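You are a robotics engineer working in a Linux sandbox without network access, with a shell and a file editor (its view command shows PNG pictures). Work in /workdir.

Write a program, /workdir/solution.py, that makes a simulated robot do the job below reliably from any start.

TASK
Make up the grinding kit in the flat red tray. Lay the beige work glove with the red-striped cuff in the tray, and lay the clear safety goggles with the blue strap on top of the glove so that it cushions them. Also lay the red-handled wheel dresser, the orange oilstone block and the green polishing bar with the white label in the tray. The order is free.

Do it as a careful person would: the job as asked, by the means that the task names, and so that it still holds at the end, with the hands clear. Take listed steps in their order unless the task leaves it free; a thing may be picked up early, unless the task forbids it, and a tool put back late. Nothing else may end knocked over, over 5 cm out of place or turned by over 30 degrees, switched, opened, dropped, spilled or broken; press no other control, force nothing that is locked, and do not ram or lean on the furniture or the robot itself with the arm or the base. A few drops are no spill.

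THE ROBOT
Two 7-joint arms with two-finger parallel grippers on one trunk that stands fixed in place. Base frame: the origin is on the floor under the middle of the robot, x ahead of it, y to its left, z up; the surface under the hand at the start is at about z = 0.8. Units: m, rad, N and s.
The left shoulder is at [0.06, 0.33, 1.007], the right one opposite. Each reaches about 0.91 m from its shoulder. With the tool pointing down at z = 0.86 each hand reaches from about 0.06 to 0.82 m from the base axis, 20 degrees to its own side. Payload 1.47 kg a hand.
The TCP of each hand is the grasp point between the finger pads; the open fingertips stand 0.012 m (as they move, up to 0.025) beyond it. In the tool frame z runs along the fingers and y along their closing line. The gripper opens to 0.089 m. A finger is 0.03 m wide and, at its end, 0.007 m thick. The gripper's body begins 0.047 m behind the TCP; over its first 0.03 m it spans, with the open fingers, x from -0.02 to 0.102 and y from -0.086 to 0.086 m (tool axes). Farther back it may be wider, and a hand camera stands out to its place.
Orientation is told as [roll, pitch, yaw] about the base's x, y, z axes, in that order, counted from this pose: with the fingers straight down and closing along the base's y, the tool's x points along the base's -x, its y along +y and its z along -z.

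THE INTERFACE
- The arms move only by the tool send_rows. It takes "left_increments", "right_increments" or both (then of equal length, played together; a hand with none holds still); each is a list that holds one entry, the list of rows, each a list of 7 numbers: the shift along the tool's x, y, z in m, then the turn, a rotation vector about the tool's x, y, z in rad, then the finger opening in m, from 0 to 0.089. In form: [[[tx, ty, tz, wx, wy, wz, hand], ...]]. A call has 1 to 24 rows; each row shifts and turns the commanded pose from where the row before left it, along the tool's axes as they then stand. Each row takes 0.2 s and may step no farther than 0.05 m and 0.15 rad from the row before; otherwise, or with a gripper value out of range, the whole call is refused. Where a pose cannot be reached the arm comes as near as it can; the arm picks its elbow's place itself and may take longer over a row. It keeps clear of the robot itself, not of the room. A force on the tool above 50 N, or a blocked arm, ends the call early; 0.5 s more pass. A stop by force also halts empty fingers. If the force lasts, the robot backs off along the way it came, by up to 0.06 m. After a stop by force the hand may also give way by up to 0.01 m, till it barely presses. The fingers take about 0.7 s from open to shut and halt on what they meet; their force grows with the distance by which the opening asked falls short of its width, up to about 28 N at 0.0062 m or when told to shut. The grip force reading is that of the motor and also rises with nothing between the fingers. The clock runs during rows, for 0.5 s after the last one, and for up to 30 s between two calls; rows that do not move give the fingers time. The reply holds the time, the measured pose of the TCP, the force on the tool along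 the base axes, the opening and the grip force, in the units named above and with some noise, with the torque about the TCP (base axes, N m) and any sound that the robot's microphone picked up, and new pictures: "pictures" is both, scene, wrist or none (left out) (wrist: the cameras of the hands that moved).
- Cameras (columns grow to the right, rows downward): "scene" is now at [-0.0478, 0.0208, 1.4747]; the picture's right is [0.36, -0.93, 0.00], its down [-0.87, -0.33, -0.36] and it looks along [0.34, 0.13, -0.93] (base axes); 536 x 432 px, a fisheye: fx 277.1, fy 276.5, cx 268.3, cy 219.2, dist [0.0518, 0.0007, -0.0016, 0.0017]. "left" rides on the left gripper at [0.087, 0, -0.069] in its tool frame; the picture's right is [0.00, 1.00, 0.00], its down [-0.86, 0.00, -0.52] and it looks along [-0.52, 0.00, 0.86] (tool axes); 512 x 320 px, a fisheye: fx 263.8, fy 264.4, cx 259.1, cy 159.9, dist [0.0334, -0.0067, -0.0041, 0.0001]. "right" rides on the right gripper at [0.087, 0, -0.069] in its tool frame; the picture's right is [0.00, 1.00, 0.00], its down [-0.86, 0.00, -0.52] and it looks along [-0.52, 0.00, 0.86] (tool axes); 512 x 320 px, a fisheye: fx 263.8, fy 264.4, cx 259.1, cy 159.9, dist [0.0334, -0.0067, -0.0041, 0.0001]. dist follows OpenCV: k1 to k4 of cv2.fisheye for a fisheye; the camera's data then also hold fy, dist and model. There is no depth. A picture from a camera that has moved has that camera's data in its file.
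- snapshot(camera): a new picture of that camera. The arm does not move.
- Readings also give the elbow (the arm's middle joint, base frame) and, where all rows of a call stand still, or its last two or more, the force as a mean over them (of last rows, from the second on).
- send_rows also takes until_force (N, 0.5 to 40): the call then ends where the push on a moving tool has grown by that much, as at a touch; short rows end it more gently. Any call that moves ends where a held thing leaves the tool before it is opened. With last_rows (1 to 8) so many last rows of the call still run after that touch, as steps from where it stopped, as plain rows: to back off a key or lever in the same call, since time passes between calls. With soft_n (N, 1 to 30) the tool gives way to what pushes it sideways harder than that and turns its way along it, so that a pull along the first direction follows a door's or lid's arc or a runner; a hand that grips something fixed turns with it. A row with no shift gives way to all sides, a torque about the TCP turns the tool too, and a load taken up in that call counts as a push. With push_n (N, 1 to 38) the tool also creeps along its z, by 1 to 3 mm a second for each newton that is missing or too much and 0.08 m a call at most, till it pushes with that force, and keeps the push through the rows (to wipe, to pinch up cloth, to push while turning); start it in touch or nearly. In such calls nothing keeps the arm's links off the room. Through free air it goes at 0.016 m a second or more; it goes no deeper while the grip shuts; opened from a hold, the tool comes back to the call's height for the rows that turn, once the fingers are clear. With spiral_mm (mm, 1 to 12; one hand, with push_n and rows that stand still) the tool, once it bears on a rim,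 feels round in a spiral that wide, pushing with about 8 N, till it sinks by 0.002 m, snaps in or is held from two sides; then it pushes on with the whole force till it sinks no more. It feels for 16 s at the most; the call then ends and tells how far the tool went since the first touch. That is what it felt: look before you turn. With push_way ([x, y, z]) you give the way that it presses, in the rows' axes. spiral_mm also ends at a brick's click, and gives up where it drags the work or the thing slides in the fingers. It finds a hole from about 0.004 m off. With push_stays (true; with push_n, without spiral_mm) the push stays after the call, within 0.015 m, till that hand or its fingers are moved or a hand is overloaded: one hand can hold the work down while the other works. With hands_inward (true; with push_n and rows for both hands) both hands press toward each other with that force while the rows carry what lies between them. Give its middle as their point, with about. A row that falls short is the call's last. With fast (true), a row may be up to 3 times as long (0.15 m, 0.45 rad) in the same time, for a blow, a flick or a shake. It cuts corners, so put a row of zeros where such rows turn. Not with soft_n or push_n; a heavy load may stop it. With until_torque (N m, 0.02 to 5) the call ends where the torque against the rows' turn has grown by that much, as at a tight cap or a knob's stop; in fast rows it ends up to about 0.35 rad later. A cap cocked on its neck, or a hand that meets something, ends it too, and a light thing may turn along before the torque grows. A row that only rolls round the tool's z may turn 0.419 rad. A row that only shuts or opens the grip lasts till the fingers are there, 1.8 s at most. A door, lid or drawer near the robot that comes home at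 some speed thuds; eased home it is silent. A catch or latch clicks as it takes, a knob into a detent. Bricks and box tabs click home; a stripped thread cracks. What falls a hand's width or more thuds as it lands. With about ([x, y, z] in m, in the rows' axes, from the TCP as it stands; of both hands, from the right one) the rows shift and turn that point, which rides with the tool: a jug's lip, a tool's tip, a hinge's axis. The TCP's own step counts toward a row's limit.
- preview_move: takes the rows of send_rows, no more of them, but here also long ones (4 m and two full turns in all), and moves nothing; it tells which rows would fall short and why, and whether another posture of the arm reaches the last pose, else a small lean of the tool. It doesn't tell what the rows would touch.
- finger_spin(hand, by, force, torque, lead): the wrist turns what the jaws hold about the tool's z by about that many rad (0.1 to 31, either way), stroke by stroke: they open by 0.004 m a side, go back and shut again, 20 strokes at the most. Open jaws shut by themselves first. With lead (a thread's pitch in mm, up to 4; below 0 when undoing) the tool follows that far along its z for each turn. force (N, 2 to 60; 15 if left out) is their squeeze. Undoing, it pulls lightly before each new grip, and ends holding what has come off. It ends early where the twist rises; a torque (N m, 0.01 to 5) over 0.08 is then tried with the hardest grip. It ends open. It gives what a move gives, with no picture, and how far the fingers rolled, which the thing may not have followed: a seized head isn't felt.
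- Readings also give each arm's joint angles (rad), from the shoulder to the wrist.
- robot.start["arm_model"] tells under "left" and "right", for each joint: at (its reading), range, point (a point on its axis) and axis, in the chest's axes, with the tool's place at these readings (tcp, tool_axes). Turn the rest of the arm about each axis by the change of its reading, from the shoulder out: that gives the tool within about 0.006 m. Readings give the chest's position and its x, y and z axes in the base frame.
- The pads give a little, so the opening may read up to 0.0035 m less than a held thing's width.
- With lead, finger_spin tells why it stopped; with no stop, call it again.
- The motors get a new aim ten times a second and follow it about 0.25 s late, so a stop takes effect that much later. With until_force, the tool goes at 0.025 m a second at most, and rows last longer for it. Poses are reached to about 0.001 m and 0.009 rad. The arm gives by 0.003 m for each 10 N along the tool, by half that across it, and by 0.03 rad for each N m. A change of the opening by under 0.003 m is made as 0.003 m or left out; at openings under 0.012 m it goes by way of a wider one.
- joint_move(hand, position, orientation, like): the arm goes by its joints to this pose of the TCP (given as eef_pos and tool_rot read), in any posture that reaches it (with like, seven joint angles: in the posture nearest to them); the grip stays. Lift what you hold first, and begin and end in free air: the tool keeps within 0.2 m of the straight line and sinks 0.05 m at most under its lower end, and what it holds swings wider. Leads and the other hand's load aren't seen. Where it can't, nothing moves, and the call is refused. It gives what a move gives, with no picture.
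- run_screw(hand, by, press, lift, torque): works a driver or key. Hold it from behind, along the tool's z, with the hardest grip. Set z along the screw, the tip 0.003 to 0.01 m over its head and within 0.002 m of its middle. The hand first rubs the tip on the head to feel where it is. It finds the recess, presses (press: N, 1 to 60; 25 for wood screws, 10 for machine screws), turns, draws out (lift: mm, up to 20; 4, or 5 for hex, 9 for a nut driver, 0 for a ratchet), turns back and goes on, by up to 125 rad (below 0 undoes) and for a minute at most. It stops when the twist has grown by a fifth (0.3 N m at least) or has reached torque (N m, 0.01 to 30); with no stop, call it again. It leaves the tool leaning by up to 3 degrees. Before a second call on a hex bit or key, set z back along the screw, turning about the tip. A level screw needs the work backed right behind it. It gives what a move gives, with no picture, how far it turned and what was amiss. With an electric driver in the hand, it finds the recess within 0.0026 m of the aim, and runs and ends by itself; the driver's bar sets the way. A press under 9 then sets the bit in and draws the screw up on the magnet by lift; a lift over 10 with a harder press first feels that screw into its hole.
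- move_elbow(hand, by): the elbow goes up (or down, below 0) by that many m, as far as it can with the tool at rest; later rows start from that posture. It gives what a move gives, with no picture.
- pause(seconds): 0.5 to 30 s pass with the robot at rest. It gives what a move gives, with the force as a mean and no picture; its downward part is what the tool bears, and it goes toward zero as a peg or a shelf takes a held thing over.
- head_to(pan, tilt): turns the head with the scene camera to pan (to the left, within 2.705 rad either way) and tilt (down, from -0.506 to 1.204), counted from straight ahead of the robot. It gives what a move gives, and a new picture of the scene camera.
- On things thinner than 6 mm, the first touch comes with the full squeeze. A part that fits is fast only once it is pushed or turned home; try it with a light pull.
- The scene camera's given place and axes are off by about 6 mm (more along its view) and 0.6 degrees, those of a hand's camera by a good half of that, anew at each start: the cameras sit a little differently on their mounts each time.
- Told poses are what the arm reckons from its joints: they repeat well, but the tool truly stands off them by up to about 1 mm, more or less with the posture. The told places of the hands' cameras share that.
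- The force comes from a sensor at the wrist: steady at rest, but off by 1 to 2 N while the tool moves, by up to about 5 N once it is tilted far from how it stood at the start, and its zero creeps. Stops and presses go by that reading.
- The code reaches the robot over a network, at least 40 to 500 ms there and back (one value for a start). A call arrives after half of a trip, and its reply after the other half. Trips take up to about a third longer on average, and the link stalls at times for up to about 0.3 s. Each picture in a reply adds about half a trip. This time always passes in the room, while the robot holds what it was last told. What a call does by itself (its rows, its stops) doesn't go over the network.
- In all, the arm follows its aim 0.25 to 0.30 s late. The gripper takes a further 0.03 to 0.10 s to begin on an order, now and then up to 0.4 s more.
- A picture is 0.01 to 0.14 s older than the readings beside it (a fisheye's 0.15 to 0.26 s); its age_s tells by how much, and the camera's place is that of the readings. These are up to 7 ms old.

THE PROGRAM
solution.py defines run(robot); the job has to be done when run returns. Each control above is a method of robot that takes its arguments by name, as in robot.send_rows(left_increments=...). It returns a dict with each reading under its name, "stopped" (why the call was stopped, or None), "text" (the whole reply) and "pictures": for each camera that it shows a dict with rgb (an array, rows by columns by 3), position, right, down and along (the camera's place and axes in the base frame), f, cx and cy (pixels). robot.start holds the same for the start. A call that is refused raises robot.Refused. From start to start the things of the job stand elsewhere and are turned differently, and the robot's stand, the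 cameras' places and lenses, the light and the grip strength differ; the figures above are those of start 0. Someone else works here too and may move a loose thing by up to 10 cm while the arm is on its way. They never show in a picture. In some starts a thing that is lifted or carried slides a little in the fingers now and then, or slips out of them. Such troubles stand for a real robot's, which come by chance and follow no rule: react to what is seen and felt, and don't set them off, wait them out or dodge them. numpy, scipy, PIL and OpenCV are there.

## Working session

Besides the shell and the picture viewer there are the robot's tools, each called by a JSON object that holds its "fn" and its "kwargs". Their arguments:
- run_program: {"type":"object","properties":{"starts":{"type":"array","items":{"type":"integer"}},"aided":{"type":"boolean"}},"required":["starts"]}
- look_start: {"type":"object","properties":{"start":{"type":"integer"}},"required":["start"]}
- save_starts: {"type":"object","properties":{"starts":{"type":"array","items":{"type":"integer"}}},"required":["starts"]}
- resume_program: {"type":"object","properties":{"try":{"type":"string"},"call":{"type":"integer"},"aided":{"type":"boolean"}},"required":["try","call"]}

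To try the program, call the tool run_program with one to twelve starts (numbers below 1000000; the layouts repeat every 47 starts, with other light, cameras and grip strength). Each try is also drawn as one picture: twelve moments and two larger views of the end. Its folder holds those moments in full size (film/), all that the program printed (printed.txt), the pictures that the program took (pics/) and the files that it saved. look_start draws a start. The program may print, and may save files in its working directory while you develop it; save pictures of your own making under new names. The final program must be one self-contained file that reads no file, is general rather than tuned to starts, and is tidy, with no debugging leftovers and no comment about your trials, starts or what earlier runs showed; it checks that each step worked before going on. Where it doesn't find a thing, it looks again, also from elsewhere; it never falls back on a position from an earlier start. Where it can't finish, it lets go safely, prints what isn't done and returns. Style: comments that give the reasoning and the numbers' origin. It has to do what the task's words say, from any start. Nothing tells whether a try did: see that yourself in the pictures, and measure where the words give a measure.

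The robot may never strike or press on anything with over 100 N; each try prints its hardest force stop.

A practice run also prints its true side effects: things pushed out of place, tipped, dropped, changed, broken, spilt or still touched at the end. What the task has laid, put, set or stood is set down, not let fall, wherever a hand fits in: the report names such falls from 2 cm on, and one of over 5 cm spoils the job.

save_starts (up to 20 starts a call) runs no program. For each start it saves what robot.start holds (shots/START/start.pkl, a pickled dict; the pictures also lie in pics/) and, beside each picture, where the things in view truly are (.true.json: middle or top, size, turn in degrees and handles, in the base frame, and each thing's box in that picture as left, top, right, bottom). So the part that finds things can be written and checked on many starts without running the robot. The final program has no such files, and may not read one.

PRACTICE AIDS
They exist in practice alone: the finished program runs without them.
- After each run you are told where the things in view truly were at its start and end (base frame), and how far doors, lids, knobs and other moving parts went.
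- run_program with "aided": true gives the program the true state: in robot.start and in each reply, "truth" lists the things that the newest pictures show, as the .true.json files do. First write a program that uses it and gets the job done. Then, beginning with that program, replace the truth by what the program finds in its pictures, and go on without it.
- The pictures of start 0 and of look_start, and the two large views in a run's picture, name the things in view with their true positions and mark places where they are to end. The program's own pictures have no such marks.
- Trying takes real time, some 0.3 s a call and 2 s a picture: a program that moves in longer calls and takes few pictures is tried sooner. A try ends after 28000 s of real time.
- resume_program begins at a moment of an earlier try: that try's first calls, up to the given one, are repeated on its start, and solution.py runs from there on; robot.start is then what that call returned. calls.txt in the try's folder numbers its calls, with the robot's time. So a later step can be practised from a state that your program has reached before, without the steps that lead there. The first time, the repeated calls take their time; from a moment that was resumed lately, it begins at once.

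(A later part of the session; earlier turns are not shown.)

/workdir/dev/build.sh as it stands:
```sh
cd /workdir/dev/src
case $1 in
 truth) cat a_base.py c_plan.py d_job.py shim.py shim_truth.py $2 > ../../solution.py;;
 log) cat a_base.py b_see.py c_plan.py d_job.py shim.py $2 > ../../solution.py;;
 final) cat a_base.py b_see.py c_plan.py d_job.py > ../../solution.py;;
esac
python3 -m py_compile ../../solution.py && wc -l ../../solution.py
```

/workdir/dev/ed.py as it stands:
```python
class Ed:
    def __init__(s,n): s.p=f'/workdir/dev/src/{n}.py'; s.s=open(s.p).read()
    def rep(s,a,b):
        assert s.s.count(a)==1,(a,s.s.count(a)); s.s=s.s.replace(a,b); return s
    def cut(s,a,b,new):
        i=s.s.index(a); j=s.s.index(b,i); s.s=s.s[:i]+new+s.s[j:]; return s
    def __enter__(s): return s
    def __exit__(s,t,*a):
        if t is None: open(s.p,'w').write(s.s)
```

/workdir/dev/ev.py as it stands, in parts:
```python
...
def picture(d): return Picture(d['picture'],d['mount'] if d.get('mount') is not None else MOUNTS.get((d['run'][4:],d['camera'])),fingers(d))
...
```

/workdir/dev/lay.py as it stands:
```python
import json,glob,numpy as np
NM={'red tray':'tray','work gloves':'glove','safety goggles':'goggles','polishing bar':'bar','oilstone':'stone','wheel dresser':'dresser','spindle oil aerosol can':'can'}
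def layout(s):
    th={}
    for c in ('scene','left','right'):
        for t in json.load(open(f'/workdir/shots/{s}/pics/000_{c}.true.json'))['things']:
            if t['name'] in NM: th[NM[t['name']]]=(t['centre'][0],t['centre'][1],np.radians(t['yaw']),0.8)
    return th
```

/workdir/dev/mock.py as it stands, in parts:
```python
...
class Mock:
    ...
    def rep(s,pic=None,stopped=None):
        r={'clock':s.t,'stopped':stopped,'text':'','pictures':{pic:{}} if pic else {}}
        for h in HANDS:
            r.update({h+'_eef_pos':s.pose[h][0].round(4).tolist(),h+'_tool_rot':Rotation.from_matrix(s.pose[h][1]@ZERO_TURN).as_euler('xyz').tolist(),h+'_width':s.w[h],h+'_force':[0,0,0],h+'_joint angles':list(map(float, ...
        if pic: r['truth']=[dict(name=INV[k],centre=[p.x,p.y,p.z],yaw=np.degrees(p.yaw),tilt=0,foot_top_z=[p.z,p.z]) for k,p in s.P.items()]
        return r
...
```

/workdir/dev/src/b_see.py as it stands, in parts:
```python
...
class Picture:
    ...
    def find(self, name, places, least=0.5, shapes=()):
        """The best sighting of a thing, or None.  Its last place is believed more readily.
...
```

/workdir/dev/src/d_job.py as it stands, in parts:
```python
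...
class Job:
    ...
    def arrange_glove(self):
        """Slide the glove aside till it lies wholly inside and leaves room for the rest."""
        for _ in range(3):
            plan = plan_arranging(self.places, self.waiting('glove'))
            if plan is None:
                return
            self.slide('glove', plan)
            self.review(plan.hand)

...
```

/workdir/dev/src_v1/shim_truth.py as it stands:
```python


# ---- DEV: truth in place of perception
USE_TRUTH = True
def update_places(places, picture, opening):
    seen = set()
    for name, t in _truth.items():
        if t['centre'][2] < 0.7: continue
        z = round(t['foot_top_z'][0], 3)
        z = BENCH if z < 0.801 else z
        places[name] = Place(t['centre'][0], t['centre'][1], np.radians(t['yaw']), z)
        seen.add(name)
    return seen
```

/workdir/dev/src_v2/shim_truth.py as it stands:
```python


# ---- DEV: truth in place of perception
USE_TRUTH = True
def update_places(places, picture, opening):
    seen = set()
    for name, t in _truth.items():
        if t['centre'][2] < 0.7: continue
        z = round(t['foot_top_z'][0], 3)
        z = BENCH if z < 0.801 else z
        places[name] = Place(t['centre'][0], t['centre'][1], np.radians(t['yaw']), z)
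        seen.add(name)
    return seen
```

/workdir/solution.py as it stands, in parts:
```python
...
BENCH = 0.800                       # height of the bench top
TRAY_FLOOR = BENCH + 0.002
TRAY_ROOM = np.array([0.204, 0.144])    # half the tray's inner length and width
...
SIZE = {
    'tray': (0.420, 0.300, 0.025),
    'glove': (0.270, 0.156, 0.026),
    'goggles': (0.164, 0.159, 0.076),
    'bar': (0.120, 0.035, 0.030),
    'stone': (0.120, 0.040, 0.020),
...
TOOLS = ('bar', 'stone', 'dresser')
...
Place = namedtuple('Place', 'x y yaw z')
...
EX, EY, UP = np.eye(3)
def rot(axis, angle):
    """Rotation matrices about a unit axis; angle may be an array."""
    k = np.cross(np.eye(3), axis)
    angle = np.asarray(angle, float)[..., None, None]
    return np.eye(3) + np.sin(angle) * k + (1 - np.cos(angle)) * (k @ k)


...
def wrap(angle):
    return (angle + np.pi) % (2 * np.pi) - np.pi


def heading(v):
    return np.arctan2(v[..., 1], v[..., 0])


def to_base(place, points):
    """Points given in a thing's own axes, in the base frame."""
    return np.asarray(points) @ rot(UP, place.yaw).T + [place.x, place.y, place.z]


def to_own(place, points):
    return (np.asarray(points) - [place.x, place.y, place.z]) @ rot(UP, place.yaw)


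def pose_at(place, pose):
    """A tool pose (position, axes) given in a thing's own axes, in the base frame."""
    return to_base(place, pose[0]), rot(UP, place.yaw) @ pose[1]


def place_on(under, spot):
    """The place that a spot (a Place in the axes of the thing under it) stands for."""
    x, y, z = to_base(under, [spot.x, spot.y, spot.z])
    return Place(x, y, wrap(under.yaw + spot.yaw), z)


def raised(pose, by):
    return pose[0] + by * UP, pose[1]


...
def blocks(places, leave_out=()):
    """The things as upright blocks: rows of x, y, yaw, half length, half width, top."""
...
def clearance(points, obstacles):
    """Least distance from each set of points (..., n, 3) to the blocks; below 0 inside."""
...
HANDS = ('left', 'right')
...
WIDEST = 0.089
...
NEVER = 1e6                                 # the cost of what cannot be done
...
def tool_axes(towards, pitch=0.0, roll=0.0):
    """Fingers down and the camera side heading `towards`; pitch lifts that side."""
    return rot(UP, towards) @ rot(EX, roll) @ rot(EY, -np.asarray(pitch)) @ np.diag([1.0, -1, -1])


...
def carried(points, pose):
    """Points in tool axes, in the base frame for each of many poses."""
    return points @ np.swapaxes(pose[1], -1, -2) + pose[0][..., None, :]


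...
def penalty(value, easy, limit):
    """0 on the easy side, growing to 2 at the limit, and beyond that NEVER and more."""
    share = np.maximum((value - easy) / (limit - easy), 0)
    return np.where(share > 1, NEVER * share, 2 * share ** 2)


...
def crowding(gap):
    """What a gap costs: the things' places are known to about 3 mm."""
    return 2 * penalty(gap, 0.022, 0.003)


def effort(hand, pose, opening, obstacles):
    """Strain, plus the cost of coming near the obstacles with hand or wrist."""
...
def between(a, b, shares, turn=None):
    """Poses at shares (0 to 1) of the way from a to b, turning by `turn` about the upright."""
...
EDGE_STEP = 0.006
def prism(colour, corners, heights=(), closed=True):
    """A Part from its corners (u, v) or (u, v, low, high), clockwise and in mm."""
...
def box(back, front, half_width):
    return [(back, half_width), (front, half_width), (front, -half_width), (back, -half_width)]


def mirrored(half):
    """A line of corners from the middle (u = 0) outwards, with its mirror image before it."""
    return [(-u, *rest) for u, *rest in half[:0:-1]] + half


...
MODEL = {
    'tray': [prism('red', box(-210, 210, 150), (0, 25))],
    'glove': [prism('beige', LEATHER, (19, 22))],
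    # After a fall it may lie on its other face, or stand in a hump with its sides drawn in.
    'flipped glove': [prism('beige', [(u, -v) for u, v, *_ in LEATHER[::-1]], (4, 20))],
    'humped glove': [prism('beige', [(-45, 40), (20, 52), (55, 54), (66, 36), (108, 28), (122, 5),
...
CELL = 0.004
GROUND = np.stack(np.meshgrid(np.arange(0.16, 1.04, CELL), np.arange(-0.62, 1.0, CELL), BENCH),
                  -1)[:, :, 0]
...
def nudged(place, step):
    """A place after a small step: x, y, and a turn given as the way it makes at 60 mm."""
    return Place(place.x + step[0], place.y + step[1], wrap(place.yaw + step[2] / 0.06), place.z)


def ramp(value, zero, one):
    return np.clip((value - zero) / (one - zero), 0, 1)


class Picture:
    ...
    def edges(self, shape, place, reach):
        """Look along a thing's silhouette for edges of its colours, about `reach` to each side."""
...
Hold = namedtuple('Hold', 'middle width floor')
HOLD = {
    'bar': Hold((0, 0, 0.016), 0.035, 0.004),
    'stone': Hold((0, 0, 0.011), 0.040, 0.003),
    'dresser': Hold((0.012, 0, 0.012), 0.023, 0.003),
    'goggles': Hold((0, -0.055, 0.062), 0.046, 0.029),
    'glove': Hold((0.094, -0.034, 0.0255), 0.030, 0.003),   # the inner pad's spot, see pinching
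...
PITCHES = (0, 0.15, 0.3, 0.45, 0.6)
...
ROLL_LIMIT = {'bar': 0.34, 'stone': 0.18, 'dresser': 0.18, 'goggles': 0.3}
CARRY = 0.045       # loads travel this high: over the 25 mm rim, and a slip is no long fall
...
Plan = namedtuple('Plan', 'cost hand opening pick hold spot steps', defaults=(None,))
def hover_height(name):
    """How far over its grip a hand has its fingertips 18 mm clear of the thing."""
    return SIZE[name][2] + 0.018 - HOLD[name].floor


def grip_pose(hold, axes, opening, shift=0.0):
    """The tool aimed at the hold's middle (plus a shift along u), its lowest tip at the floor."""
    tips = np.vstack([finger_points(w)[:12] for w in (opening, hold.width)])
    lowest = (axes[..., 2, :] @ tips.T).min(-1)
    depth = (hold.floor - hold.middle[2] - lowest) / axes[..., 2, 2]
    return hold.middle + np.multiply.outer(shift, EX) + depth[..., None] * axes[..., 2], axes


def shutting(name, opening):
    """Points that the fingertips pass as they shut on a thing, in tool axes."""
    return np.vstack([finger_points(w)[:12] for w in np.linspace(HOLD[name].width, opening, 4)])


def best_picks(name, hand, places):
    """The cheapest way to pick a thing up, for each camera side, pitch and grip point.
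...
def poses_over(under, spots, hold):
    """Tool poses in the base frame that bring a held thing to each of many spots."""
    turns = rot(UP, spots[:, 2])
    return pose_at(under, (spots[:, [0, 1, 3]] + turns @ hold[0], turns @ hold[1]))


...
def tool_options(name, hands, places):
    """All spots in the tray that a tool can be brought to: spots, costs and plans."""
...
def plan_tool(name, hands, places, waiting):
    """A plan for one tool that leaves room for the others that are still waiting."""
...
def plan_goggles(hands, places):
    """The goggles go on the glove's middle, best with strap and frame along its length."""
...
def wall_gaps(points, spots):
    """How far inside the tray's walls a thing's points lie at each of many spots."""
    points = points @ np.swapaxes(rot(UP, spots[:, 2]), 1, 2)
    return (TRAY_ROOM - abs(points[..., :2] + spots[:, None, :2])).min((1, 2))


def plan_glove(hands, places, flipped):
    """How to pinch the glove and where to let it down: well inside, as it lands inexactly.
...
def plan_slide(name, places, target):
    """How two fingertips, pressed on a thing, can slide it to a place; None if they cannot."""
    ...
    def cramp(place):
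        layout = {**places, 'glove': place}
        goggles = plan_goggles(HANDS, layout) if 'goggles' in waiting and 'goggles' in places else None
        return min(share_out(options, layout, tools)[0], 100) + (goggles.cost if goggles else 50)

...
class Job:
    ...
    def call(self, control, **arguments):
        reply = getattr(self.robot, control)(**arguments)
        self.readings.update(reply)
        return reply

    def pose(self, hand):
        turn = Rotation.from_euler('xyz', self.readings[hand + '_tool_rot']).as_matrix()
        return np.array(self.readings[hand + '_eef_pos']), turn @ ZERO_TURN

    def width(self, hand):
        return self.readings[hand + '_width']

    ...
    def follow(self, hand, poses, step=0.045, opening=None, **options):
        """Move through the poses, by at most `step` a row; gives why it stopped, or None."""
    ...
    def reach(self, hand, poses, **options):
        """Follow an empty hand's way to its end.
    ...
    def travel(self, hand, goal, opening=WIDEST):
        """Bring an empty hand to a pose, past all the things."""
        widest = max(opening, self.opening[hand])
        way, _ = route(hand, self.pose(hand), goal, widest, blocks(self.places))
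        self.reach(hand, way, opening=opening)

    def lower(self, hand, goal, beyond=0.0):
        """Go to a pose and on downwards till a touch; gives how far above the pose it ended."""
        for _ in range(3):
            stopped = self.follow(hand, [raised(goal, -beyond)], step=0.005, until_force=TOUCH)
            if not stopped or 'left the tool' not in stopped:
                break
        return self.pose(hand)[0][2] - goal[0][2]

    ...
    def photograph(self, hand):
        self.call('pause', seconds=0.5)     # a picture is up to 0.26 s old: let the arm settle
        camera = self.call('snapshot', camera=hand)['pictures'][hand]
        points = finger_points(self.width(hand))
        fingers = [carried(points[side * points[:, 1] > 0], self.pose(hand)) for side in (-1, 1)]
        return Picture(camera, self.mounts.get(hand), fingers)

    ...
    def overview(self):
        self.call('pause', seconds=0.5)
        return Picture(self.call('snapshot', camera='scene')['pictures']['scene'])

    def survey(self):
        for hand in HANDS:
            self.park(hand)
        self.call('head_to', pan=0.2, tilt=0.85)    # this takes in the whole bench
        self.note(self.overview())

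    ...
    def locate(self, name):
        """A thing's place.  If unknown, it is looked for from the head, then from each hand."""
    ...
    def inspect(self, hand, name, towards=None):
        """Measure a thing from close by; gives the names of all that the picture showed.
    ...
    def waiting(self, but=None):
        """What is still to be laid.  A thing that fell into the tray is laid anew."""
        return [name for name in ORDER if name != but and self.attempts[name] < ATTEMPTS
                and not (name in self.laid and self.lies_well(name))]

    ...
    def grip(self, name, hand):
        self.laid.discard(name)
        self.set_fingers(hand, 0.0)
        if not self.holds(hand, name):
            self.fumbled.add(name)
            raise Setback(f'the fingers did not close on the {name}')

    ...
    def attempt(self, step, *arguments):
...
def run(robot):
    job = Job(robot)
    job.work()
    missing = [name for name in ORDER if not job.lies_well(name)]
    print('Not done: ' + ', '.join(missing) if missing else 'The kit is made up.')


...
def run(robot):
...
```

View /workdir/dev/v/a.png

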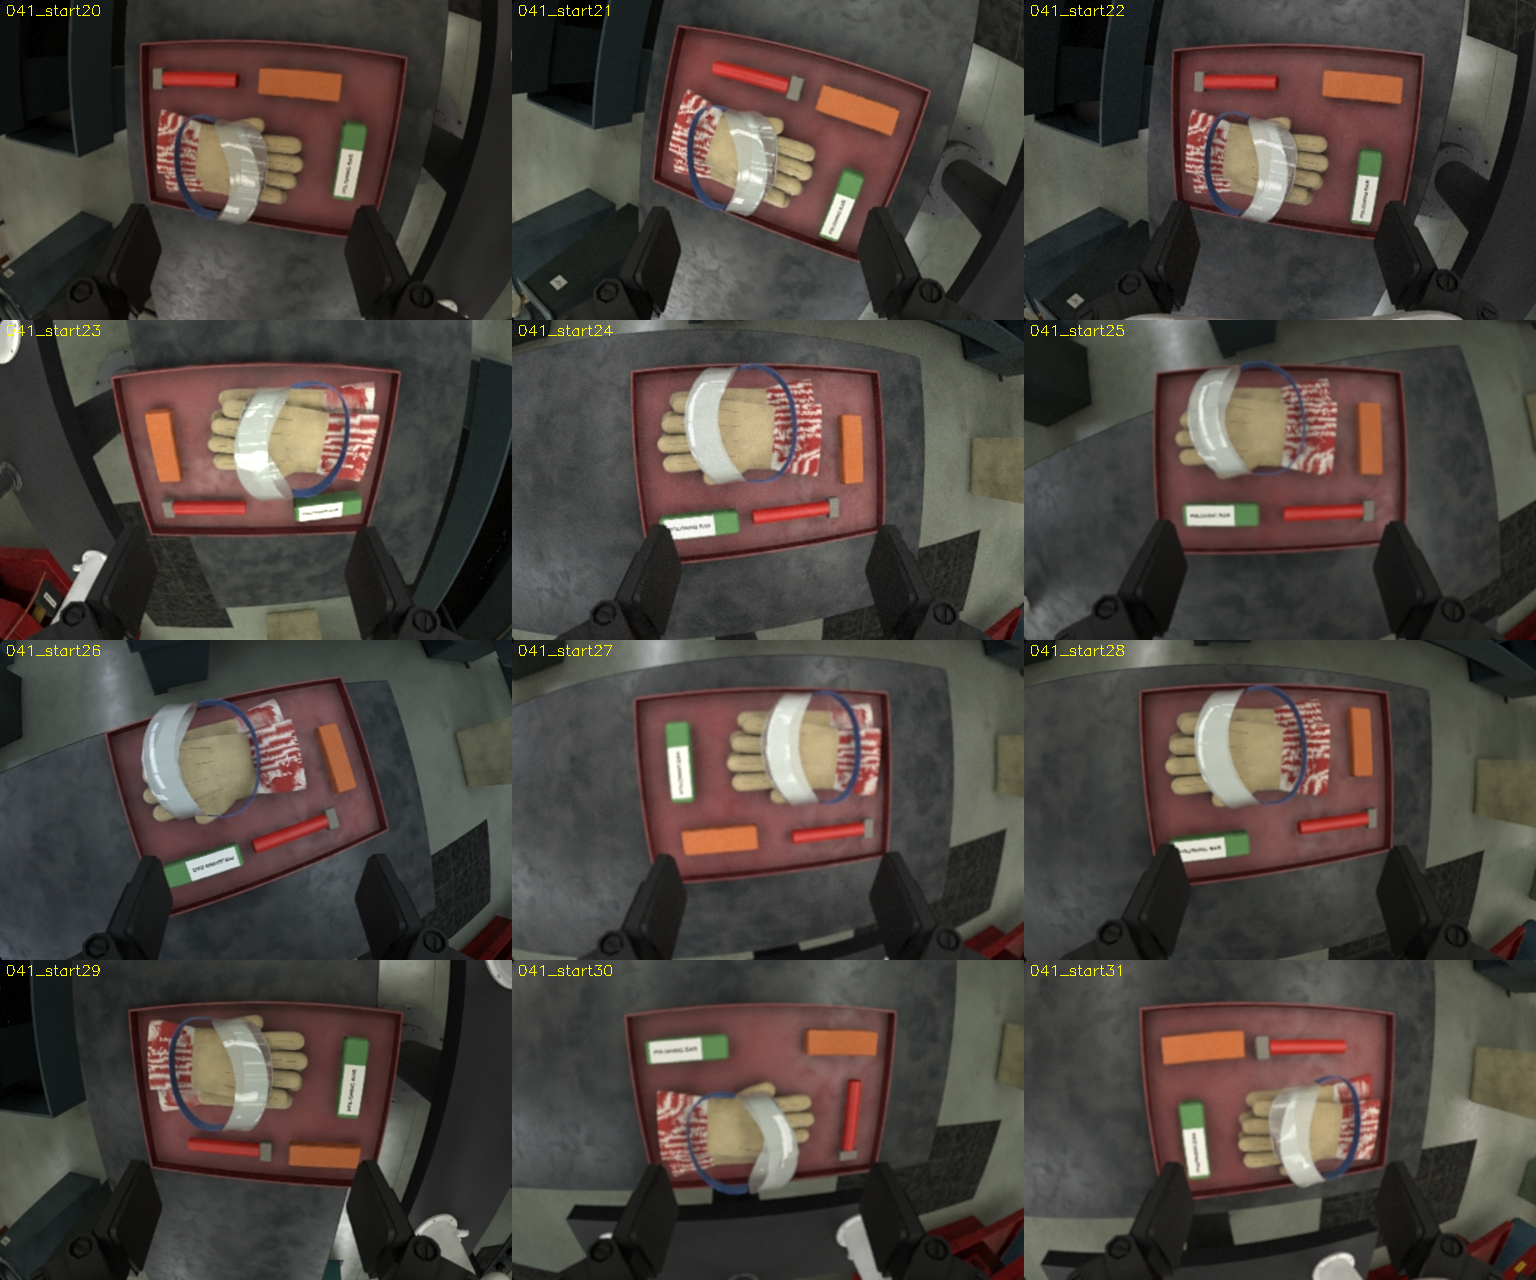

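```bash
cd /workdir/dev; rm -rf src_v3; cp -r src src_v3; cat > /tmp/tidy1.py <<'EOF'
import sys; sys.path.insert(0,'/workdir/dev')
from ed import Ed
with Ed('a_base') as e:
    e.rep('''        positions = between(start, goal, shares)[0] + np.outer(bow * np.sin(np.pi * shares), inwards)
''','''        positions = between(start, goal, shares)[0]
        positions += np.outer(bow * np.sin(np.pi * shares), inwards)
''')
    e.rep('''Units are m, rad and N.  Sizes were measured in hand-camera pictures and by touch.
"""''','''Units are m, rad and N.  The things' sizes and colours, and how the glove bends, were
measured in hand-camera pictures and by touch; the robot's figures come from its
description.  Plans are compared by a cost without unit: 1 is a slight awkwardness,
such as a hand pitched by 0.6 rad, and NEVER marks what cannot be done.
"""''')
    e.rep('''def raised(pose, by):
''','''def raised(pose, by):
''')
    e.rep('''def to_own(place, points):
    return''','''def to_own(place, points):
    """Points of the base frame, in a thing's own axes."""
    return''')
    e.rep('''def heading(v):
''','''def heading(v):
    """Where a vector points, seen from above."""
''')
    e.rep('''    Leaning the hand outwards brings far targets in reach.
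    """''','''    Leaning the hand outwards brings far targets in reach, but a slanting look
    measures less well.  The TCP stays 60 to 100 mm over the bench at the least.
    """''')
with Ed('b_see') as e:
    e.cut("        prism('pale', mirrored([(0, -39","    'bar': [","""        prism('pale', mirrored([(0, -39, 23, 72), (29, -34, 9, 72), (54, -22, 0, 64),
                                (76, -4, 26, 48)])
              + mirrored([(0, -80, 28, 76), (34, -75, 14, 75), (69, -53, 12, 69),
                          (75, -35, 11, 54)])[::-1])],
""")
    e.rep("""    'can': [prism('pale', [(31 * np.cos(a), -31 * np.sin(a)) for a in np.arange(16) * np.pi / 8], (0, 200))],
""","""    'can': [prism('pale', [(31 * np.cos(a), -31 * np.sin(a)) for a in np.arange(16) * np.pi / 8],
                  (0, 200))],
""")
    e.rep('''def box(back, front, half_width):
''','''def box(back, front, half_width):
    """A rectangle's corners, clockwise."""
''')
    e.rep('''def ramp(value, zero, one):
''','''def ramp(value, zero, one):
    """A soft threshold: 0 at `zero` and beyond, 1 at `one` and beyond."""
''')
    e.rep('''        light, self.brightness = np.log(rgb.max(-1)), rgb[..., 1]
''','''        # Each ramp spans the gap between a thing's colour and its nearest neighbour's:
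        # the dull red tray, the bright red handle, the orange stone, the beige leather.
        light, self.brightness = np.log(rgb.max(-1)), rgb[..., 1]
''')
    e.rep('''        half = int(max(np.linalg.norm(part.points, axis=1).max() for part in MODEL[shape]) / CELL) + 12
''','''        # Templates come every 10 degrees.  The colour counts inside, and against in a 40 mm band.
        radius = max(np.linalg.norm(part.points, axis=1).max() for part in MODEL[shape])
        half = int(radius / CELL) + 12
''')
    e.rep('''            corners = ((part.points @ rot(UP, yaw).T)[:, :2] / CELL + half).round().astype(np.int32)
''','''            corners = ((part.points @ rot(UP, yaw).T)[:, :2] / CELL + half).round().astype(np.int32)
''')
    e.rep('''        found = []
        while len(found) < 3 and scores.max() > 0.15 * len(layers):''','''        found = []      # the three best peaks that lie 50 mm or 0.6 rad apart
        while len(found) < 3 and scores.max() > 0.15 * len(layers):''')
    e.rep('''            scores[np.ix_(abs(wrap(yaws - yaws[i])) < 0.6, abs(GROUND[:, 0, 1] - found[-1].y) < 0.05,
                          abs(GROUND[0, :, 0] - found[-1].x) < 0.05)] = 0
''','''            scores[np.ix_(abs(wrap(yaws - yaws[i])) < 0.6,
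                          abs(GROUND[:, 0, 1] - found[-1].y) < 0.05,
                          abs(GROUND[0, :, 0] - found[-1].x) < 0.05)] = 0
''')
    e.rep('''            heights = np.arange(*part.heights[i] + [0.015, -0.015], EDGE_STEP / np.linalg.norm(across))
''','''            low, high = part.heights[i] + [0.015, -0.015]
            heights = np.arange(low, high, EDGE_STEP / np.linalg.norm(across))
''')
    e.rep('''        pixel = max(np.linalg.norm(self.eye - to_base(place, [0, 0, 0])) / self.camera['f'], 0.0012)
''','''        distance = np.linalg.norm(self.eye - to_base(place, [0, 0, 0]))
        pixel = max(distance / self.camera['f'], 0.0012)    # a pixel's size there, or the blur's
''')
    e.rep('''            stiffness = edges.slopes.T * edges.weights @ edges.slopes + 0.3 * np.eye(3)
            place = nudged(place, np.linalg.solve(stiffness, edges.slopes.T * edges.weights @ edges.misses))
''','''            weighted = edges.slopes.T * edges.weights
            stiffness = weighted @ edges.slopes + 0.3 * np.eye(3)   # what no edge tells stays put
            place = nudged(place, np.linalg.solve(stiffness, weighted @ edges.misses))
''')
    e.rep('''        """Shift and turn a thing's model till its silhouette lies on the picture's edges."""''',
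'''        """Shift and turn a thing's model till its silhouette lies on the picture's edges.

        Each round is a least-squares step, with edges sought in an ever narrower band.
        """''')
    e.rep('''            place = place._replace(yaw=places[name].yaw + wrap(2 * (place.yaw - places[name].yaw)) / 2)
''','''            known = places[name].yaw
            place = place._replace(yaw=known + wrap(2 * (place.yaw - known)) / 2)
''')
    e.rep('''        Its white stripes are at least 0.8 times as bright as the leather, tray and bench 0.6 at most.
''','''        Its white stripes have at least 0.8 of the leather's brightness, tray and bench 0.6 at most.
''')
    e.rep('''        shapes: the models to try instead of its usual one.
''','''        shapes: the models to try instead of its usual one.
        A sighting that may be off by 35 mm, a tool's width, is of no use.
''')
    e.rep('''            row = np.c_[-drift @ picture.axes, np.cross(drift, rays) @ picture.axes, slopes, width, misses]
''','''            row = np.c_[-drift @ picture.axes, np.cross(drift, rays) @ picture.axes,
                        slopes, width, misses]
''')
with Ed('c_plan') as e:
    e.rep('''    The glove is a flat slab, too wide for the jaws, that bends along two lines 27 mm
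    to each side of its middle.  Only at its fingers' end can one pad stand beside the
    edge while the other rests on top, beyond both lines.  That pad stays; the outer
    one slides towards it along the bench and raises the glove into a ridge.
''','''    The glove is flat and too wide for the jaws, and bends along two lines 27 mm to each
    side of its middle.  Only at its fingers' end can one pad stand beside the edge while
    the other rests on top, beyond both lines.  That pad stays; the outer one slides
    towards it along the bench, 4 mm a step, and raises the glove into a ridge.  The
    hand leans so that both pads keep their heights.
''')
    e.rep('''        return [(mirror @ position, mirror @ axes @ mirror, *rest) for position, axes, *rest in poses]
''','''        return [(mirror @ pose[0], mirror @ pose[1] @ mirror, *pose[2:]) for pose in poses]
''')
    e.rep('''           + penalty(wall_gaps(landing @ mirror, spots), 0.02, -0.04) + 2 * abs(np.sin(spots[:, 2])))
''','''           + penalty(wall_gaps(landing @ mirror, spots), 0.02, -0.04)
           + 2 * abs(np.sin(spots[:, 2])))
''')
    e.rep('''    positions, axes = grip_pose(Hold((0, 0, top), opening, top), tool_axes(towards, pitches), opening)
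''','''    surface = Hold((0, 0, top), opening, top)
    positions, axes = grip_pose(surface, tool_axes(towards, pitches), opening)
''')
    e.rep('''        goggles = plan_goggles(HANDS, layout) if 'goggles' in waiting and 'goggles' in places else None
''','''        goggles = 'goggles' in waiting and 'goggles' in places and plan_goggles(HANDS, layout)
''')
    e.rep('''    def cramp(place):
''','''    def cramp(place):
        """The cost of laying the rest with the glove at a place; capped, so that both count."""
''')
    e.rep('''    for u, v in itertools.product((-corner[0], 0, corner[0]), (-corner[1], 0, corner[1])):
        target = place_on(tray, Place(u, v, np.pi * (abs(here.yaw) > np.pi / 2), TRAY_FLOOR - BENCH))
        plan = plan_slide('glove', places, target)
        in_the_way = blocks(places, ['tray', 'glove'])
''','''    lengthwise, in_the_way = np.pi * (abs(here.yaw) > np.pi / 2), blocks(places, ['tray', 'glove'])
    for u, v in itertools.product((-corner[0], 0, corner[0]), (-corner[1], 0, corner[1])):
        target = place_on(tray, Place(u, v, lengthwise, TRAY_FLOOR - BENCH))
        plan = plan_slide('glove', places, target)
''')
    e.rep('''    corner = TRAY_ROOM - np.array(SIZE['glove'][:2]) / 2 - 0.016
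''','''    corner = TRAY_ROOM - np.array(SIZE['glove'][:2]) / 2 - 0.016    # a slide ends up to 10 mm off
''')
    e.rep('''    tray = places['tray']
    grid = itertools.product(np.arange(-0.18, 0.181, 0.012)''','''    tray = places['tray']
    # Tools lie along or across the tray, on a grid finer than the gaps between them.
    grid = itertools.product(np.arange(-0.18, 0.181, 0.012)''')
    e.rep('''    names = list(short)
''','''    # One axis for each tool: every combination of spots gets its own costs plus its crowding.
    names = list(short)
''')
    e.rep('''    """The goggles go on the glove's middle, best with strap and frame along its length."""
''','''    """The goggles go on the glove's middle, best with strap and frame along its length.

    They are shifted by up to 12 mm, so that the frame, which bears them, stands well on it.
    """
''')
    e.rep('''    plans = []
    for i in np.argsort(costs)[:40]:
''','''    plans = []      # the six best that a hand can make are judged by the grip that follows, too
    for i in np.argsort(costs)[:40]:
''')
    e.rep('''def hover_height(name):
''','''def hover_height(name):
''')
with Ed('d_job') as e:
    e.rep('''ATTEMPTS = 24       # for each thing: one fall can take six; a dead end counts as six
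''','''ATTEMPTS = 24       # for each thing: enough for four falls, each with five slides and a new grip
''')
    e.rep('''class Job:
    def __init__''','''class Job:
    """The robot's readings, what is known of the things, and the steps that change both."""

    def __init__''')
    e.rep('''        for near in (self.pose(hand)[0][2] < 1.0, True):    # from low down a joint move may sink into things
            if near:
''','''        # A joint move may sink on its way: from low down, or if refused, rows go there first.
        for by_rows in (self.pose(hand)[0][2] < 1.0, True):
            if by_rows:
''')
    e.rep('''            if all(trays) and all(apart(t.place, trays[1].place) < 0.03 for t in trays):    # it lay still
''','''            # The looks only belong together if nobody moved the tray between them.
            if all(trays) and all(apart(t.place, trays[1].place) < 0.03 for t in trays):
''')
    e.rep('''                self.inspect(plan.hand, name, heading(pose_at(self.places[name], plan.pick)[1][:, 0]))
''','''                axes = pose_at(self.places[name], plan.pick)[1]
                self.inspect(plan.hand, name, heading(axes[:, 0]))
''')
    e.rep('''            self.travel(plan.hand, raised(pose_at(place, plan.pick), hover_height(name)), plan.opening)
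''','''            over = raised(pose_at(place, plan.pick), hover_height(name))
            self.travel(plan.hand, over, plan.opening)
''')
    e.rep('''        """Sink the open fingers to their first pose at a thing; gives how far above it they ended."""''',
'''        """Sink the open fingers to their first pose at a thing; gives how far above it they end."""''')
    e.rep('''        gripped, lift = self.width(hand), CARRY + 0.01 * (name == 'goggles')    # they pass over tools
''','''        gripped = self.width(hand)
        lift = CARRY + 0.01 * (name == 'goggles')       # they pass over the tools and the glove
''')
    e.rep('''        self.reach(hand, [raised(pose_at(glove, pose), clear) for pose in (plan.pick, plan.steps[0])],
                   step=0.004)
''','''        push = [raised(pose_at(glove, pose), clear) for pose in (plan.pick, plan.steps[0])]
        self.reach(hand, push, step=0.004)
''')
    e.rep('''                    position, axes = self.pose(hand)
                    self.follow(hand, [(position * [1, 1, 0] + (BENCH + 0.11) * UP, axes)], step=0.02)
''','''                    self.follow(hand, [at_height(self.pose(hand), BENCH + 0.11)], step=0.02)
''')
    e.rep('''            position, axes = self.pose(hand)
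            if self.opening[hand] == 0 and self.width(hand) > 0.008:
                self.lower(hand, (position * [1, 1, 0] + (BENCH + 0.027) * UP, axes))
''','''            if self.opening[hand] == 0 and self.width(hand) > 0.008:
                # With the TCP 27 mm up, shut fingertips are just clear of the tray's floor.
                self.lower(hand, at_height(self.pose(hand), BENCH + 0.027))
''')
    e.rep('''        way = between(start, (goal[0] * [1, 1, 0] + start[0] * UP, goal[1]), shares)
''','''        way = between(start, at_height(goal, start[0][2]), shares)
''')
    e.rep('''        above = pose[0] * [1, 1, 0] + self.pose(hand)[0] * UP, pose[1]
''','''        above = at_height(pose, self.pose(hand)[0][2])
''')
    e.rep('''    def call(self, control, **arguments):
''','''    def call(self, control, **arguments):
        """Use one of the robot's controls and keep its readings."""
''')
    e.rep('''    def pose(self, hand):
''','''    def pose(self, hand):
        """A hand's measured position and axes."""
''')
    e.rep('''        """Move through the poses, by at most `step` a row; gives why it stopped, or None."""
''','''        """Move through the poses, by at most `step` a row; gives why it stopped, or None.

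        The rows stay a tenth under the limits of 0.05 m and 0.15 rad, 24 of them to a call.
        """
''')
    e.rep('''    def photograph(self, hand):
''','''    def photograph(self, hand):
        """A hand camera's picture, with the hand's own fingers masked."""
''')
    e.rep('''    def overview(self):
''','''    def overview(self):
        """The head camera's picture."""
''')
    e.rep('''    def survey(self):
''','''    def survey(self):
        """Look at everything from the head, with the arms out of the way."""
''')
    e.rep('''    def plan(self, name, hands=HANDS):
        self.locate(name)
        self.locate('glove' if name == 'goggles' else 'tray')
        if name == 'glove':
            return plan_glove(hands, self.places, self.flipped)
        if name == 'goggles':
            return plan_goggles(hands, self.places)
        return plan_tool(name, hands, self.places, self.waiting(name))
''','''    def plan(self, name):
        """The best way to move a thing from where it lies now, or None."""
        self.locate(name)
        self.locate(support(name))
        if name == 'glove':
            return plan_glove(self.places, self.flipped)
        if name == 'goggles':
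            return plan_goggles(self.places)
        return plan_tool(name, self.places, self.waiting(name))
''')
    e.rep('''        under = 'glove' if name == 'goggles' else 'tray'
        if not (name in self.places and under in self.places):''','''        if not (name in self.places and support(name) in self.places):''')
    e.rep('''place_on(self.places['glove' if name == 'goggles' else 'tray'], plan.spot)''','''place_on(self.places[support(name)], plan.spot)''')
    e.rep('''    def grip(self, name, hand):
''','''    def grip(self, name, hand):
        """Shut the fingers with their full force, and make sure that they hold the thing."""
''')
    e.rep('''    def attempt(self, step, *arguments):
''','''    def attempt(self, step, *arguments):
        """Run a step.  If it fails, say why and make ready for the next."""
''')
    e.rep('''                self.attempts[self.current] += 5
''','''                self.attempts[self.current] += 5    # so four dead ends use up a thing's attempts
''')
    e.rep('''        for x, y in ((0.6, 0.0), (0.7, 0.45), (0.4, 0.4), (0.7, -0.35), (0.4, -0.3)):
''','''        # From 0.45 m, looks at these five points cover all of the bench that the arms reach.
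        for x, y in ((0.6, 0.0), (0.7, 0.45), (0.4, 0.4), (0.7, -0.35), (0.4, -0.3)):
''')
    e.rep('''        """Whether the fingers stand about as far apart as the thing is thick."""
''','''        """Whether the fingers stand about as far apart as the thing is thick.

        Pads and glove give way in the grip, and a thing that is held askew reads wider.
        """
''')
    e.rep('''def run(robot):
    job''','''def run(robot):
    """Do the job, and say how it ended."""
    job''')
with Ed('a_base') as e:
    e.rep('''def apart(a, b):''','''def at_height(pose, z):
    return raised(pose, z - pose[0][2])


def apart(a, b):''')
    e.rep('''# -------------------------------------------------------------------- geometry
''','''def support(name):
    """What a thing is to be laid on."""
    return 'glove' if name == 'goggles' else 'tray'


# -------------------------------------------------------------------- geometry
''')
with Ed('c_plan') as e:
    e.rep("def tool_options(name, hands, places):","def tool_options(name, places):")
    e.rep("    plans = [plan for hand in hands for plan in best_picks(name, hand, places)]\n","    plans = best_picks(name, places)\n")
    e.rep('''def plan_tool(name, hands, places, waiting):
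    """A plan for one tool that leaves room for the others that are still waiting."""
    options = {tool: tool_options(tool, HANDS, places) for tool in waiting
               if tool in TOOLS and tool in places}
    options[name] = tool_options(name, hands, places)
''','''def plan_tool(name, places, waiting):
    """A plan for one tool that leaves room for the others that are still waiting."""
    options = {tool: tool_options(tool, places) for tool in [*waiting, name]
               if tool in TOOLS and tool in places}
''')
    e.rep("def plan_goggles(hands, places):","def plan_goggles(places):")
    e.rep("    for plan in [plan for hand in hands for plan in best_picks('goggles', hand, places)]:","    for plan in best_picks('goggles', places):")
    e.rep("def plan_glove(hands, places, flipped):","def plan_glove(places, flipped):")
    e.rep("itertools.product(hands, (0, np.pi), (0, 0.15))","itertools.product(HANDS, (0, np.pi), (0, 0.15))")
    e.rep('''            grips = [plan_glove(HANDS, layout, flipped)] if name == 'glove' else [
                pick for hand in HANDS for pick in best_picks(name, hand, layout)]
''','''            grips = [plan_glove(layout, flipped)] if name == 'glove' else best_picks(name, layout)
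''')
    e.rep("tool_options(name, HANDS, places) for name in tools","tool_options(name, places) for name in tools")
    e.rep("plan_goggles(HANDS, layout)","plan_goggles(layout)")
    e.cut("def best_picks(name, hand, places):","def poses_over(",'''def best_picks(name, places):
    """The cheapest way to pick a thing up, for each hand, camera side, pitch and grip point.

    These stay the same till it is set down.  For the farthest spots a tool is held
    30 mm off its middle.  Far things that lie across the arm also need some roll,
    or jaws that come askew and turn the thing as they shut.
    """
    hold, obstacles = HOLD[name], blocks(places, [name])
    rolls = ROLL_LIMIT[name] * np.linspace(-1, 1, 5)
    skews = (0, -0.2, 0.2, -0.4, 0.4) if name in TOOLS else (0,)
    leans = [(pitch, 0) for pitch in PITCHES] + [(PITCHES[-1], 0.03)] * (name in TOOLS)
    towards, pitches, shifts = np.array([(side, pitch, -back * np.cos(side)) for side in (0, np.pi)
                                         for pitch, back in leans]).T[..., None]
    if name == 'dresser':       # the fingers stay clear of its wider head
        shifts = np.minimum(shifts, 0.01)
    # The jaws open 30 mm wider than the thing, or 18 mm where room is short.  One that lies
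    # across something is tilted, and its place less sure: they open wider still.
    slacks = (0.043 if places[name].z > TRAY_FLOOR + 0.005 else 0.03, 0.018)
    best = {}
    for hand, skew, slack in itertools.product(HANDS, skews, slacks):
        opening = min(WIDEST, hold.width / np.cos(skew) + 0.045 * abs(np.tan(skew)) + slack)
        picks = grip_pose(hold, tool_axes(towards + skew, pitches, rolls), opening, shifts)
        poses = pose_at(places[name], picks)
        costs = (np.maximum(effort(hand, poses, opening, obstacles),
                            effort(hand, raised(poses, hover_height(name)), opening, obstacles))
                 + NEVER * (clearance(carried(shutting(name, opening), poses), obstacles) < 0.002)
                 + 3 * pitches ** 2 + 2 * (rolls / ROLL_LIMIT[name]) ** 2 + 80 * abs(shifts)
                 + 5 * abs(skew) + 1.0 * (slack < 0.02))
        for i, j in enumerate(costs.argmin(1)):
            if costs[i, j] < (best[hand, i].cost if (hand, i) in best else NEVER):
                # The shutting jaws take up about half of the roll by tilting the thing.
                level = tool_axes(towards[i, 0], pitches[i, 0], rolls[j] / 2)
                best[hand, i] = Plan(costs[i, j], hand, opening, (picks[0][i, j], picks[1][i, j]),
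                                     grip_pose(hold, level, hold.width, shifts[i, 0]), None)
    return list(best.values())


''')
EOF
python3 /tmp/tidy1.py && bash build.sh final && awk 'length>100{print FILENAME": "FNR": "$0}' src/[a-d]_*.py; python3 -m pyflakes ../solution.py 2>&1 | head; cat mock.py | head -60; sed -n 1,40p t_plan.py
```

```text
1650 ../../solution.py
python3.13: No module named pyflakes
import sys,time,io,contextlib; sys.path.insert(0,'dev')
from lay import *
G={'MOCK':True}
exec(''.join(open(f'dev/src/{n}.py').read() for n in ('a_base','c_plan','d_job','shim','shim_truth')),G)
globals().update({k:v for k,v in G.items() if not k.startswith('__')})
INV={v:k for k,v in NM.items()}
class Mock:
    class Refused(Exception): pass
    def __init__(s,lay):
        s.P={k:Place(*v) for k,v in lay.items()}; s.t=0; s.held={}
        s.pose={'left':(np.array([.45,.3,1.05]),ZERO_TURN),'right':(np.array([.4,-.1,1.05]),ZERO_TURN)}; s.w={h:.089 for h in HANDS}; s.start=s.rep(); s.worst=0
    def rep(s,pic=None,stopped=None):
        r={'clock':s.t,'stopped':stopped,'text':'','pictures':{pic:{}} if pic else {}}
        for h in HANDS:
            r.update({h+'_eef_pos':s.pose[h][0].round(4).tolist(),h+'_tool_rot':Rotation.from_matrix(s.pose[h][1]@ZERO_TURN).as_euler('xyz').tolist(),h+'_width':s.w[h],h+'_force':[0,0,0],h+'_joint angles':list(map(float,posture(h,s.pose[h])[1:]))})
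        if pic: r['truth']=[dict(name=INV[k],centre=[p.x,p.y,p.z],yaw=np.degrees(p.yaw),tilt=0,foot_top_z=[p.z,p.z]) for k,p in s.P.items()]
        return r
    def snapshot(s,camera): s.t+=.4; return s.rep(camera)
    def pause(s,seconds): s.t+=seconds; return s.rep()
    def head_to(s,**k): s.t+=2; return s.rep('scene')
    def joint_move(s,hand,position,orientation,like):
        s.pose[hand]=np.array(position),Rotation.from_euler('xyz',orientation).as_matrix()@ZERO_TURN; s.t+=3; return s.rep()
    def send_rows(s,until_force=None,push_n=None,push_way=None,**k):
        (key,(rows,)),=[(a,b) for a,b in k.items() if 'incr' in a]; h=key.split('_')[0]; assert 1<=len(rows)<=24; s.t+=.8
        for r in rows:
            r=np.array(r); assert np.linalg.norm(r[:3])<=.05 and np.linalg.norm(r[3:6])<=.15 and 0<=r[6]<=.089,r
            p,R=s.pose[h]; s.pose[h]=p+R@r[:3],R@Rotation.from_rotvec(r[3:6]).as_matrix(); s.t+=max(.2,np.linalg.norm(r[:3])/.025 if until_force else 0)
            _,reach,bend,tw=posture(h,s.pose[h])
            if reach>.648 or abs(tw)>2.9 or bend<-.2 or reach<.17: print('    BAD posture',reach,bend,tw)
            if r[6]==0 and h not in s.held and len(rows)==1 and s.pose[h][0][2]<.9 and s.w[h]>.03:
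                s.held[h]=s.job.name; s.w[h]=HOLD[s.job.name].width
            elif r[6]>0 and h in s.held:
                n=s.held.pop(h); s.P[n]=place_on(s.P['glove' if n=='goggles' else 'tray'],s.job.last.spot); s.w[h]=r[6]
            elif h not in s.held: s.w[h]=r[6]
        return s.rep()
class J(Job):
    name=None; folding=None
    def approach(self,name):
        self.name=name; self.last=Job.approach(self,name); return self.last
    def slide_glove(self,plan):
        Job.slide_glove(self,plan); self.robot.P['glove']=self.places['glove']
def go(lay):
    m=Mock(lay); j=J(m); m.job=j; G['_n'][0]=0; j.work()
    for h in HANDS: j.park(h)
    return [n for n in ORDER if not j.in_place(n)],m.t,G['_n'][0]
if __name__=='__main__':
    for s in map(int,sys.argv[2:]):
        lay=layout(s); lay.setdefault('can',(0.65,0.80,0,0.8)); t=time.time()
        b=io.StringIO()
        with contextlib.redirect_stdout(b): r=go(lay)
        L=b.getvalue().split('\n')
        if sys.argv[1]=='v': print('\n'.join(l[:200] for l in L))
        print('==',s,r,'cpu %.0f'%(time.time()-t))
        if sys.argv[1]!='v':
            for i,l in enumerate(L):
                if 'PLAN glove' in l or 'ARRANGE' in l or 'ROUTE' in l or ('BAD' in l and 'BAD' not in L[i+1]) or 'NONE' in l or l[:1].isalpha(): print(l[:150],'|',L[i+1][:60])
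import sys,time; sys.path.insert(0,'dev')
from lay import *
exec(open('dev/src/a_base.py').read()+open('dev/src/c_plan.py').read())
np.set_printoptions(precision=3,suppress=True,linewidth=160)
def ang(R):
    return np.round([np.arcsin(np.clip(R[2,0]/np.hypot(R[2,0],R[2,2]),-1,1)),np.arcsin(R[2,1]),heading(R[:,1])+np.pi/2],2)
for s in range(20):
    P={k:Place(*v) for k,v in layout(s).items()}
    P.setdefault('can',Place(0.65,0.80,0,0.8))
    print('--',s); wait=list(ORDER)
    for n in ORDER:
        t=time.time(); wait.remove(n)
        pl=plan_glove(HANDS,P,wait) if n=='glove' else plan_goggles(HANDS,P) if n=='goggles' else plan_tool(n,HANDS,P,wait)
        if pl is None: print('   ',n,'NONE'); continue
        print('   %-8s %5s cost %.1f open %.3f pick %s hold %s spot %s side %d  %.1fs'%(n,pl.hand,pl.cost,pl.opening,ang(pl.pick[1]),ang(pl.hold[1]),np.array(pl.spot)[:3],pl.side,time.time()-t))
        P[n]=place_on(P['glove' if n=='goggles' else 'tray'],pl.spot)
```

```bash
cd /workdir/dev; python3 - <<'EOF'
from ed import Ed
with Ed('c_plan') as e:
    e.rep("# The shutting jaws take up about half of the roll by tilting the thing.","# A thing gripped with a roll tilts part way with the pads: it is set down at half.")
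EOF
bash build.sh final; awk 'length>100{print FILENAME": "FNR": "$0}' src/[a-d]_*.py
cat > teq.py <<'EOF'
import glob,pickle,numpy as np,random
def load(d):
    G={}; exec(''.join(open(f'/workdir/dev/{d}/{n}.py').read() for n in ('a_base','b_see','c_plan','d_job')),G); return G
A,B=load('src_v3'),load('src')
fs=sorted(glob.glob('/workdir/runs/041_*/view_*.pkl')); random.seed(1); random.shuffle(fs)
for f in fs[:14]:
    v=pickle.load(open(f,'rb')); out=[]
    for G,old in((A,1),(B,0)):
        P={k:G['Place'](*p) for k,p in v['places'].items()}; H=(G['HANDS'],) if old else (); r=[]
        pic=G['Picture'](v['picture'],v['mount'])
        for n in G['SIZE']:
            s=pic.find(n,P); r+=list(s.place)+[s.match] if s else [0]*5
        if all(k in P for k in ('tray','glove','goggles','bar','stone','dresser')):
            for p in (G['plan_glove'](*H,P,False),G['plan_goggles'](*H,P),G['plan_tool']('stone',*H,P,['bar','dresser']),G['plan_arranging'](P,['bar','stone','dresser','goggles'])):
                r+=[p.cost,*p.spot] if p else [0]*5
        out.append(np.array(r,float))
    print(f[-32:],len(out[0]),abs(out[0]-out[1]).max())
EOF
python3 teq.py; cat x16.py; cat x17.py
```

```text
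1650 ../../solution.py
ns/041_start30/view_027_left.pkl 55 0.0
s/041_start21/view_282_scene.pkl 55 0.0
ns/041_start22/view_031_left.pkl 55 0.0
ns/041_start21/view_260_left.pkl 55 0.0
ns/041_start26/view_058_left.pkl 55 0.0
ns/041_start28/view_139_left.pkl 55 0.0
s/041_start26/view_105_right.pkl 55 0.0
ns/041_start29/view_024_left.pkl 55 0.0
ns/041_start26/view_026_left.pkl 55 0.0
ns/041_start30/view_063_left.pkl 55 0.0
ns/041_start25/view_023_left.pkl 55 0.0
ns/041_start30/view_057_left.pkl 55 0.0
ns/041_start27/view_021_left.pkl 55 0.0
ns/041_start31/view_023_left.pkl 55 0.0

# practice only: let things fall on purpose over the rim or over other things, to test the recovery
_carry0=Job.carry
def _carry(self,name,hand,goal,load,gripped):
    rng=self.__dict__.setdefault('rng',np.random.default_rng(int(abs(np.sum(self.robot.start['pictures']['scene']['rgb'].astype(int))))+SEED))
    n=self.__dict__.setdefault('drops',dict(DROPS))
    if n.get(name,0)>0:
        n[name]-=1
        ob=blocks(self.places,[name]); first=self.pose(hand)
        way,_=route(hand,first,goal,self.width(hand),ob,load,self.area)
        fine=[]
        for a,b in zip([first]+way,way): fine+=list(zip(*between(a,b,np.arange(1,5)/4)))
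        at=lambda p:load@rot(UP,heading(p[1][:,0])-heading(first[1][:,0])).T+p[0]
        gaps=np.array([clearance(at(p)*[1,1,0]+BENCH*UP,ob) for p in fine])
        w=np.where(gaps<0.012,1.0,0.03); k=rng.choice(len(fine),p=w/w.sum())
        self.follow(hand,fine[3:k:4]+[fine[k]],step=0.032)
        self.set_fingers(hand,min(WIDEST,self.width(hand)+0.012 if name!='glove' else 0.06)); self.call('pause',seconds=0.5)
        t=[t for t in self.readings.get('truth') or [] if _NM.get(t['name'])==name]
        print('DROP',name,np.round(self.pose(hand)[0],3),t and (t[0]['centre'],t[0]['yaw'],t[0]['tilt'],t[0]['foot_top_z']))
        self.places[name]=Place(*self.pose(hand)[0][:2],0,BENCH)
        raise Setback('.')
    return _carry0(self,name,hand,goal,load,gripped)
Job.carry=_carry
SEED=1; DROPS=dict(glove=0,bar=1,stone=1,dresser=1,goggles=1)

# practice only: the glove is let fall (or turned over) on purpose, to test the recovery; the run ends after the glove
class _Done(Exception): pass
_carry0=Job.carry
def _carry(self,name,hand,goal,load,gripped):
    rng=self.__dict__.setdefault('rng',np.random.default_rng(int(abs(np.sum(self.robot.start['pictures']['scene']['rgb'].astype(int))))+SEED))
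    n=self.__dict__.setdefault('drops',[DROPS])
    if n[0]>0:
        n[0]-=1
        ob=blocks(self.places,[name]); first=self.pose(hand)
        if n[0]==DROPS-1 and rng.random()<FLIP:
            v=first[1][:,1]*[1,1,0]; v=unit(v)*np.sign(v@load.mean(0)*-1)      # the glove's +v
            low=raised(first,-0.095); self.follow(hand,[low],step=0.012); self.follow(hand,[(low[0]-0.1*v,low[1])],step=0.012); kind='FLIP'
        else:
            way,_=route(hand,first,goal,self.width(hand),ob,load,self.area)
            fine=[]
            for a,b in zip([first]+way,way): fine+=list(zip(*between(a,b,np.arange(1,5)/4)))
            k=rng.integers(-len(fine)//3,len(fine)); kind='DROP'
            if k<0: self.follow(hand,[raised(first,-rng.uniform(0,0.09))],step=0.015)
            else: self.follow(hand,fine[3:k:4]+[fine[k]],step=0.032)
        self.set_fingers(hand,0.05); self.call('pause',seconds=0.5)
        t=[t for t in self.readings.get('truth') or [] if _NM.get(t['name'])==name]
        print(kind,np.round(self.pose(hand)[0],2),t and (t[0]['centre'][:2],t[0]['yaw'],t[0]['tilt'],t[0]['foot_top_z'][1]))
        self.places[name]=Place(*self.pose(hand)[0][:2],0,BENCH)
        raise self.robot.Refused('.') if 0 else Setback('.')
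    return _carry0(self,name,hand,goal,load,gripped)
Job.carry=_carry
_put0=Job.put
def _put(self,name):
    if name!='glove': print('Glove:',self.lies_well('glove'),'glove' in self.laid,self.attempts['glove']); raise _Done
    return _put0(self,name)
Job.put=_put
_work0=Job.work
def _work(self):
    try: _work0(self)
    except _Done: pass
Job.work=_work
SEED=0; DROPS=3; FLIP=0.25; ATTEMPTS=20
```

```bash
cd /workdir/dev; bash build.sh log
```

```text
1730 ../../solution.py
```

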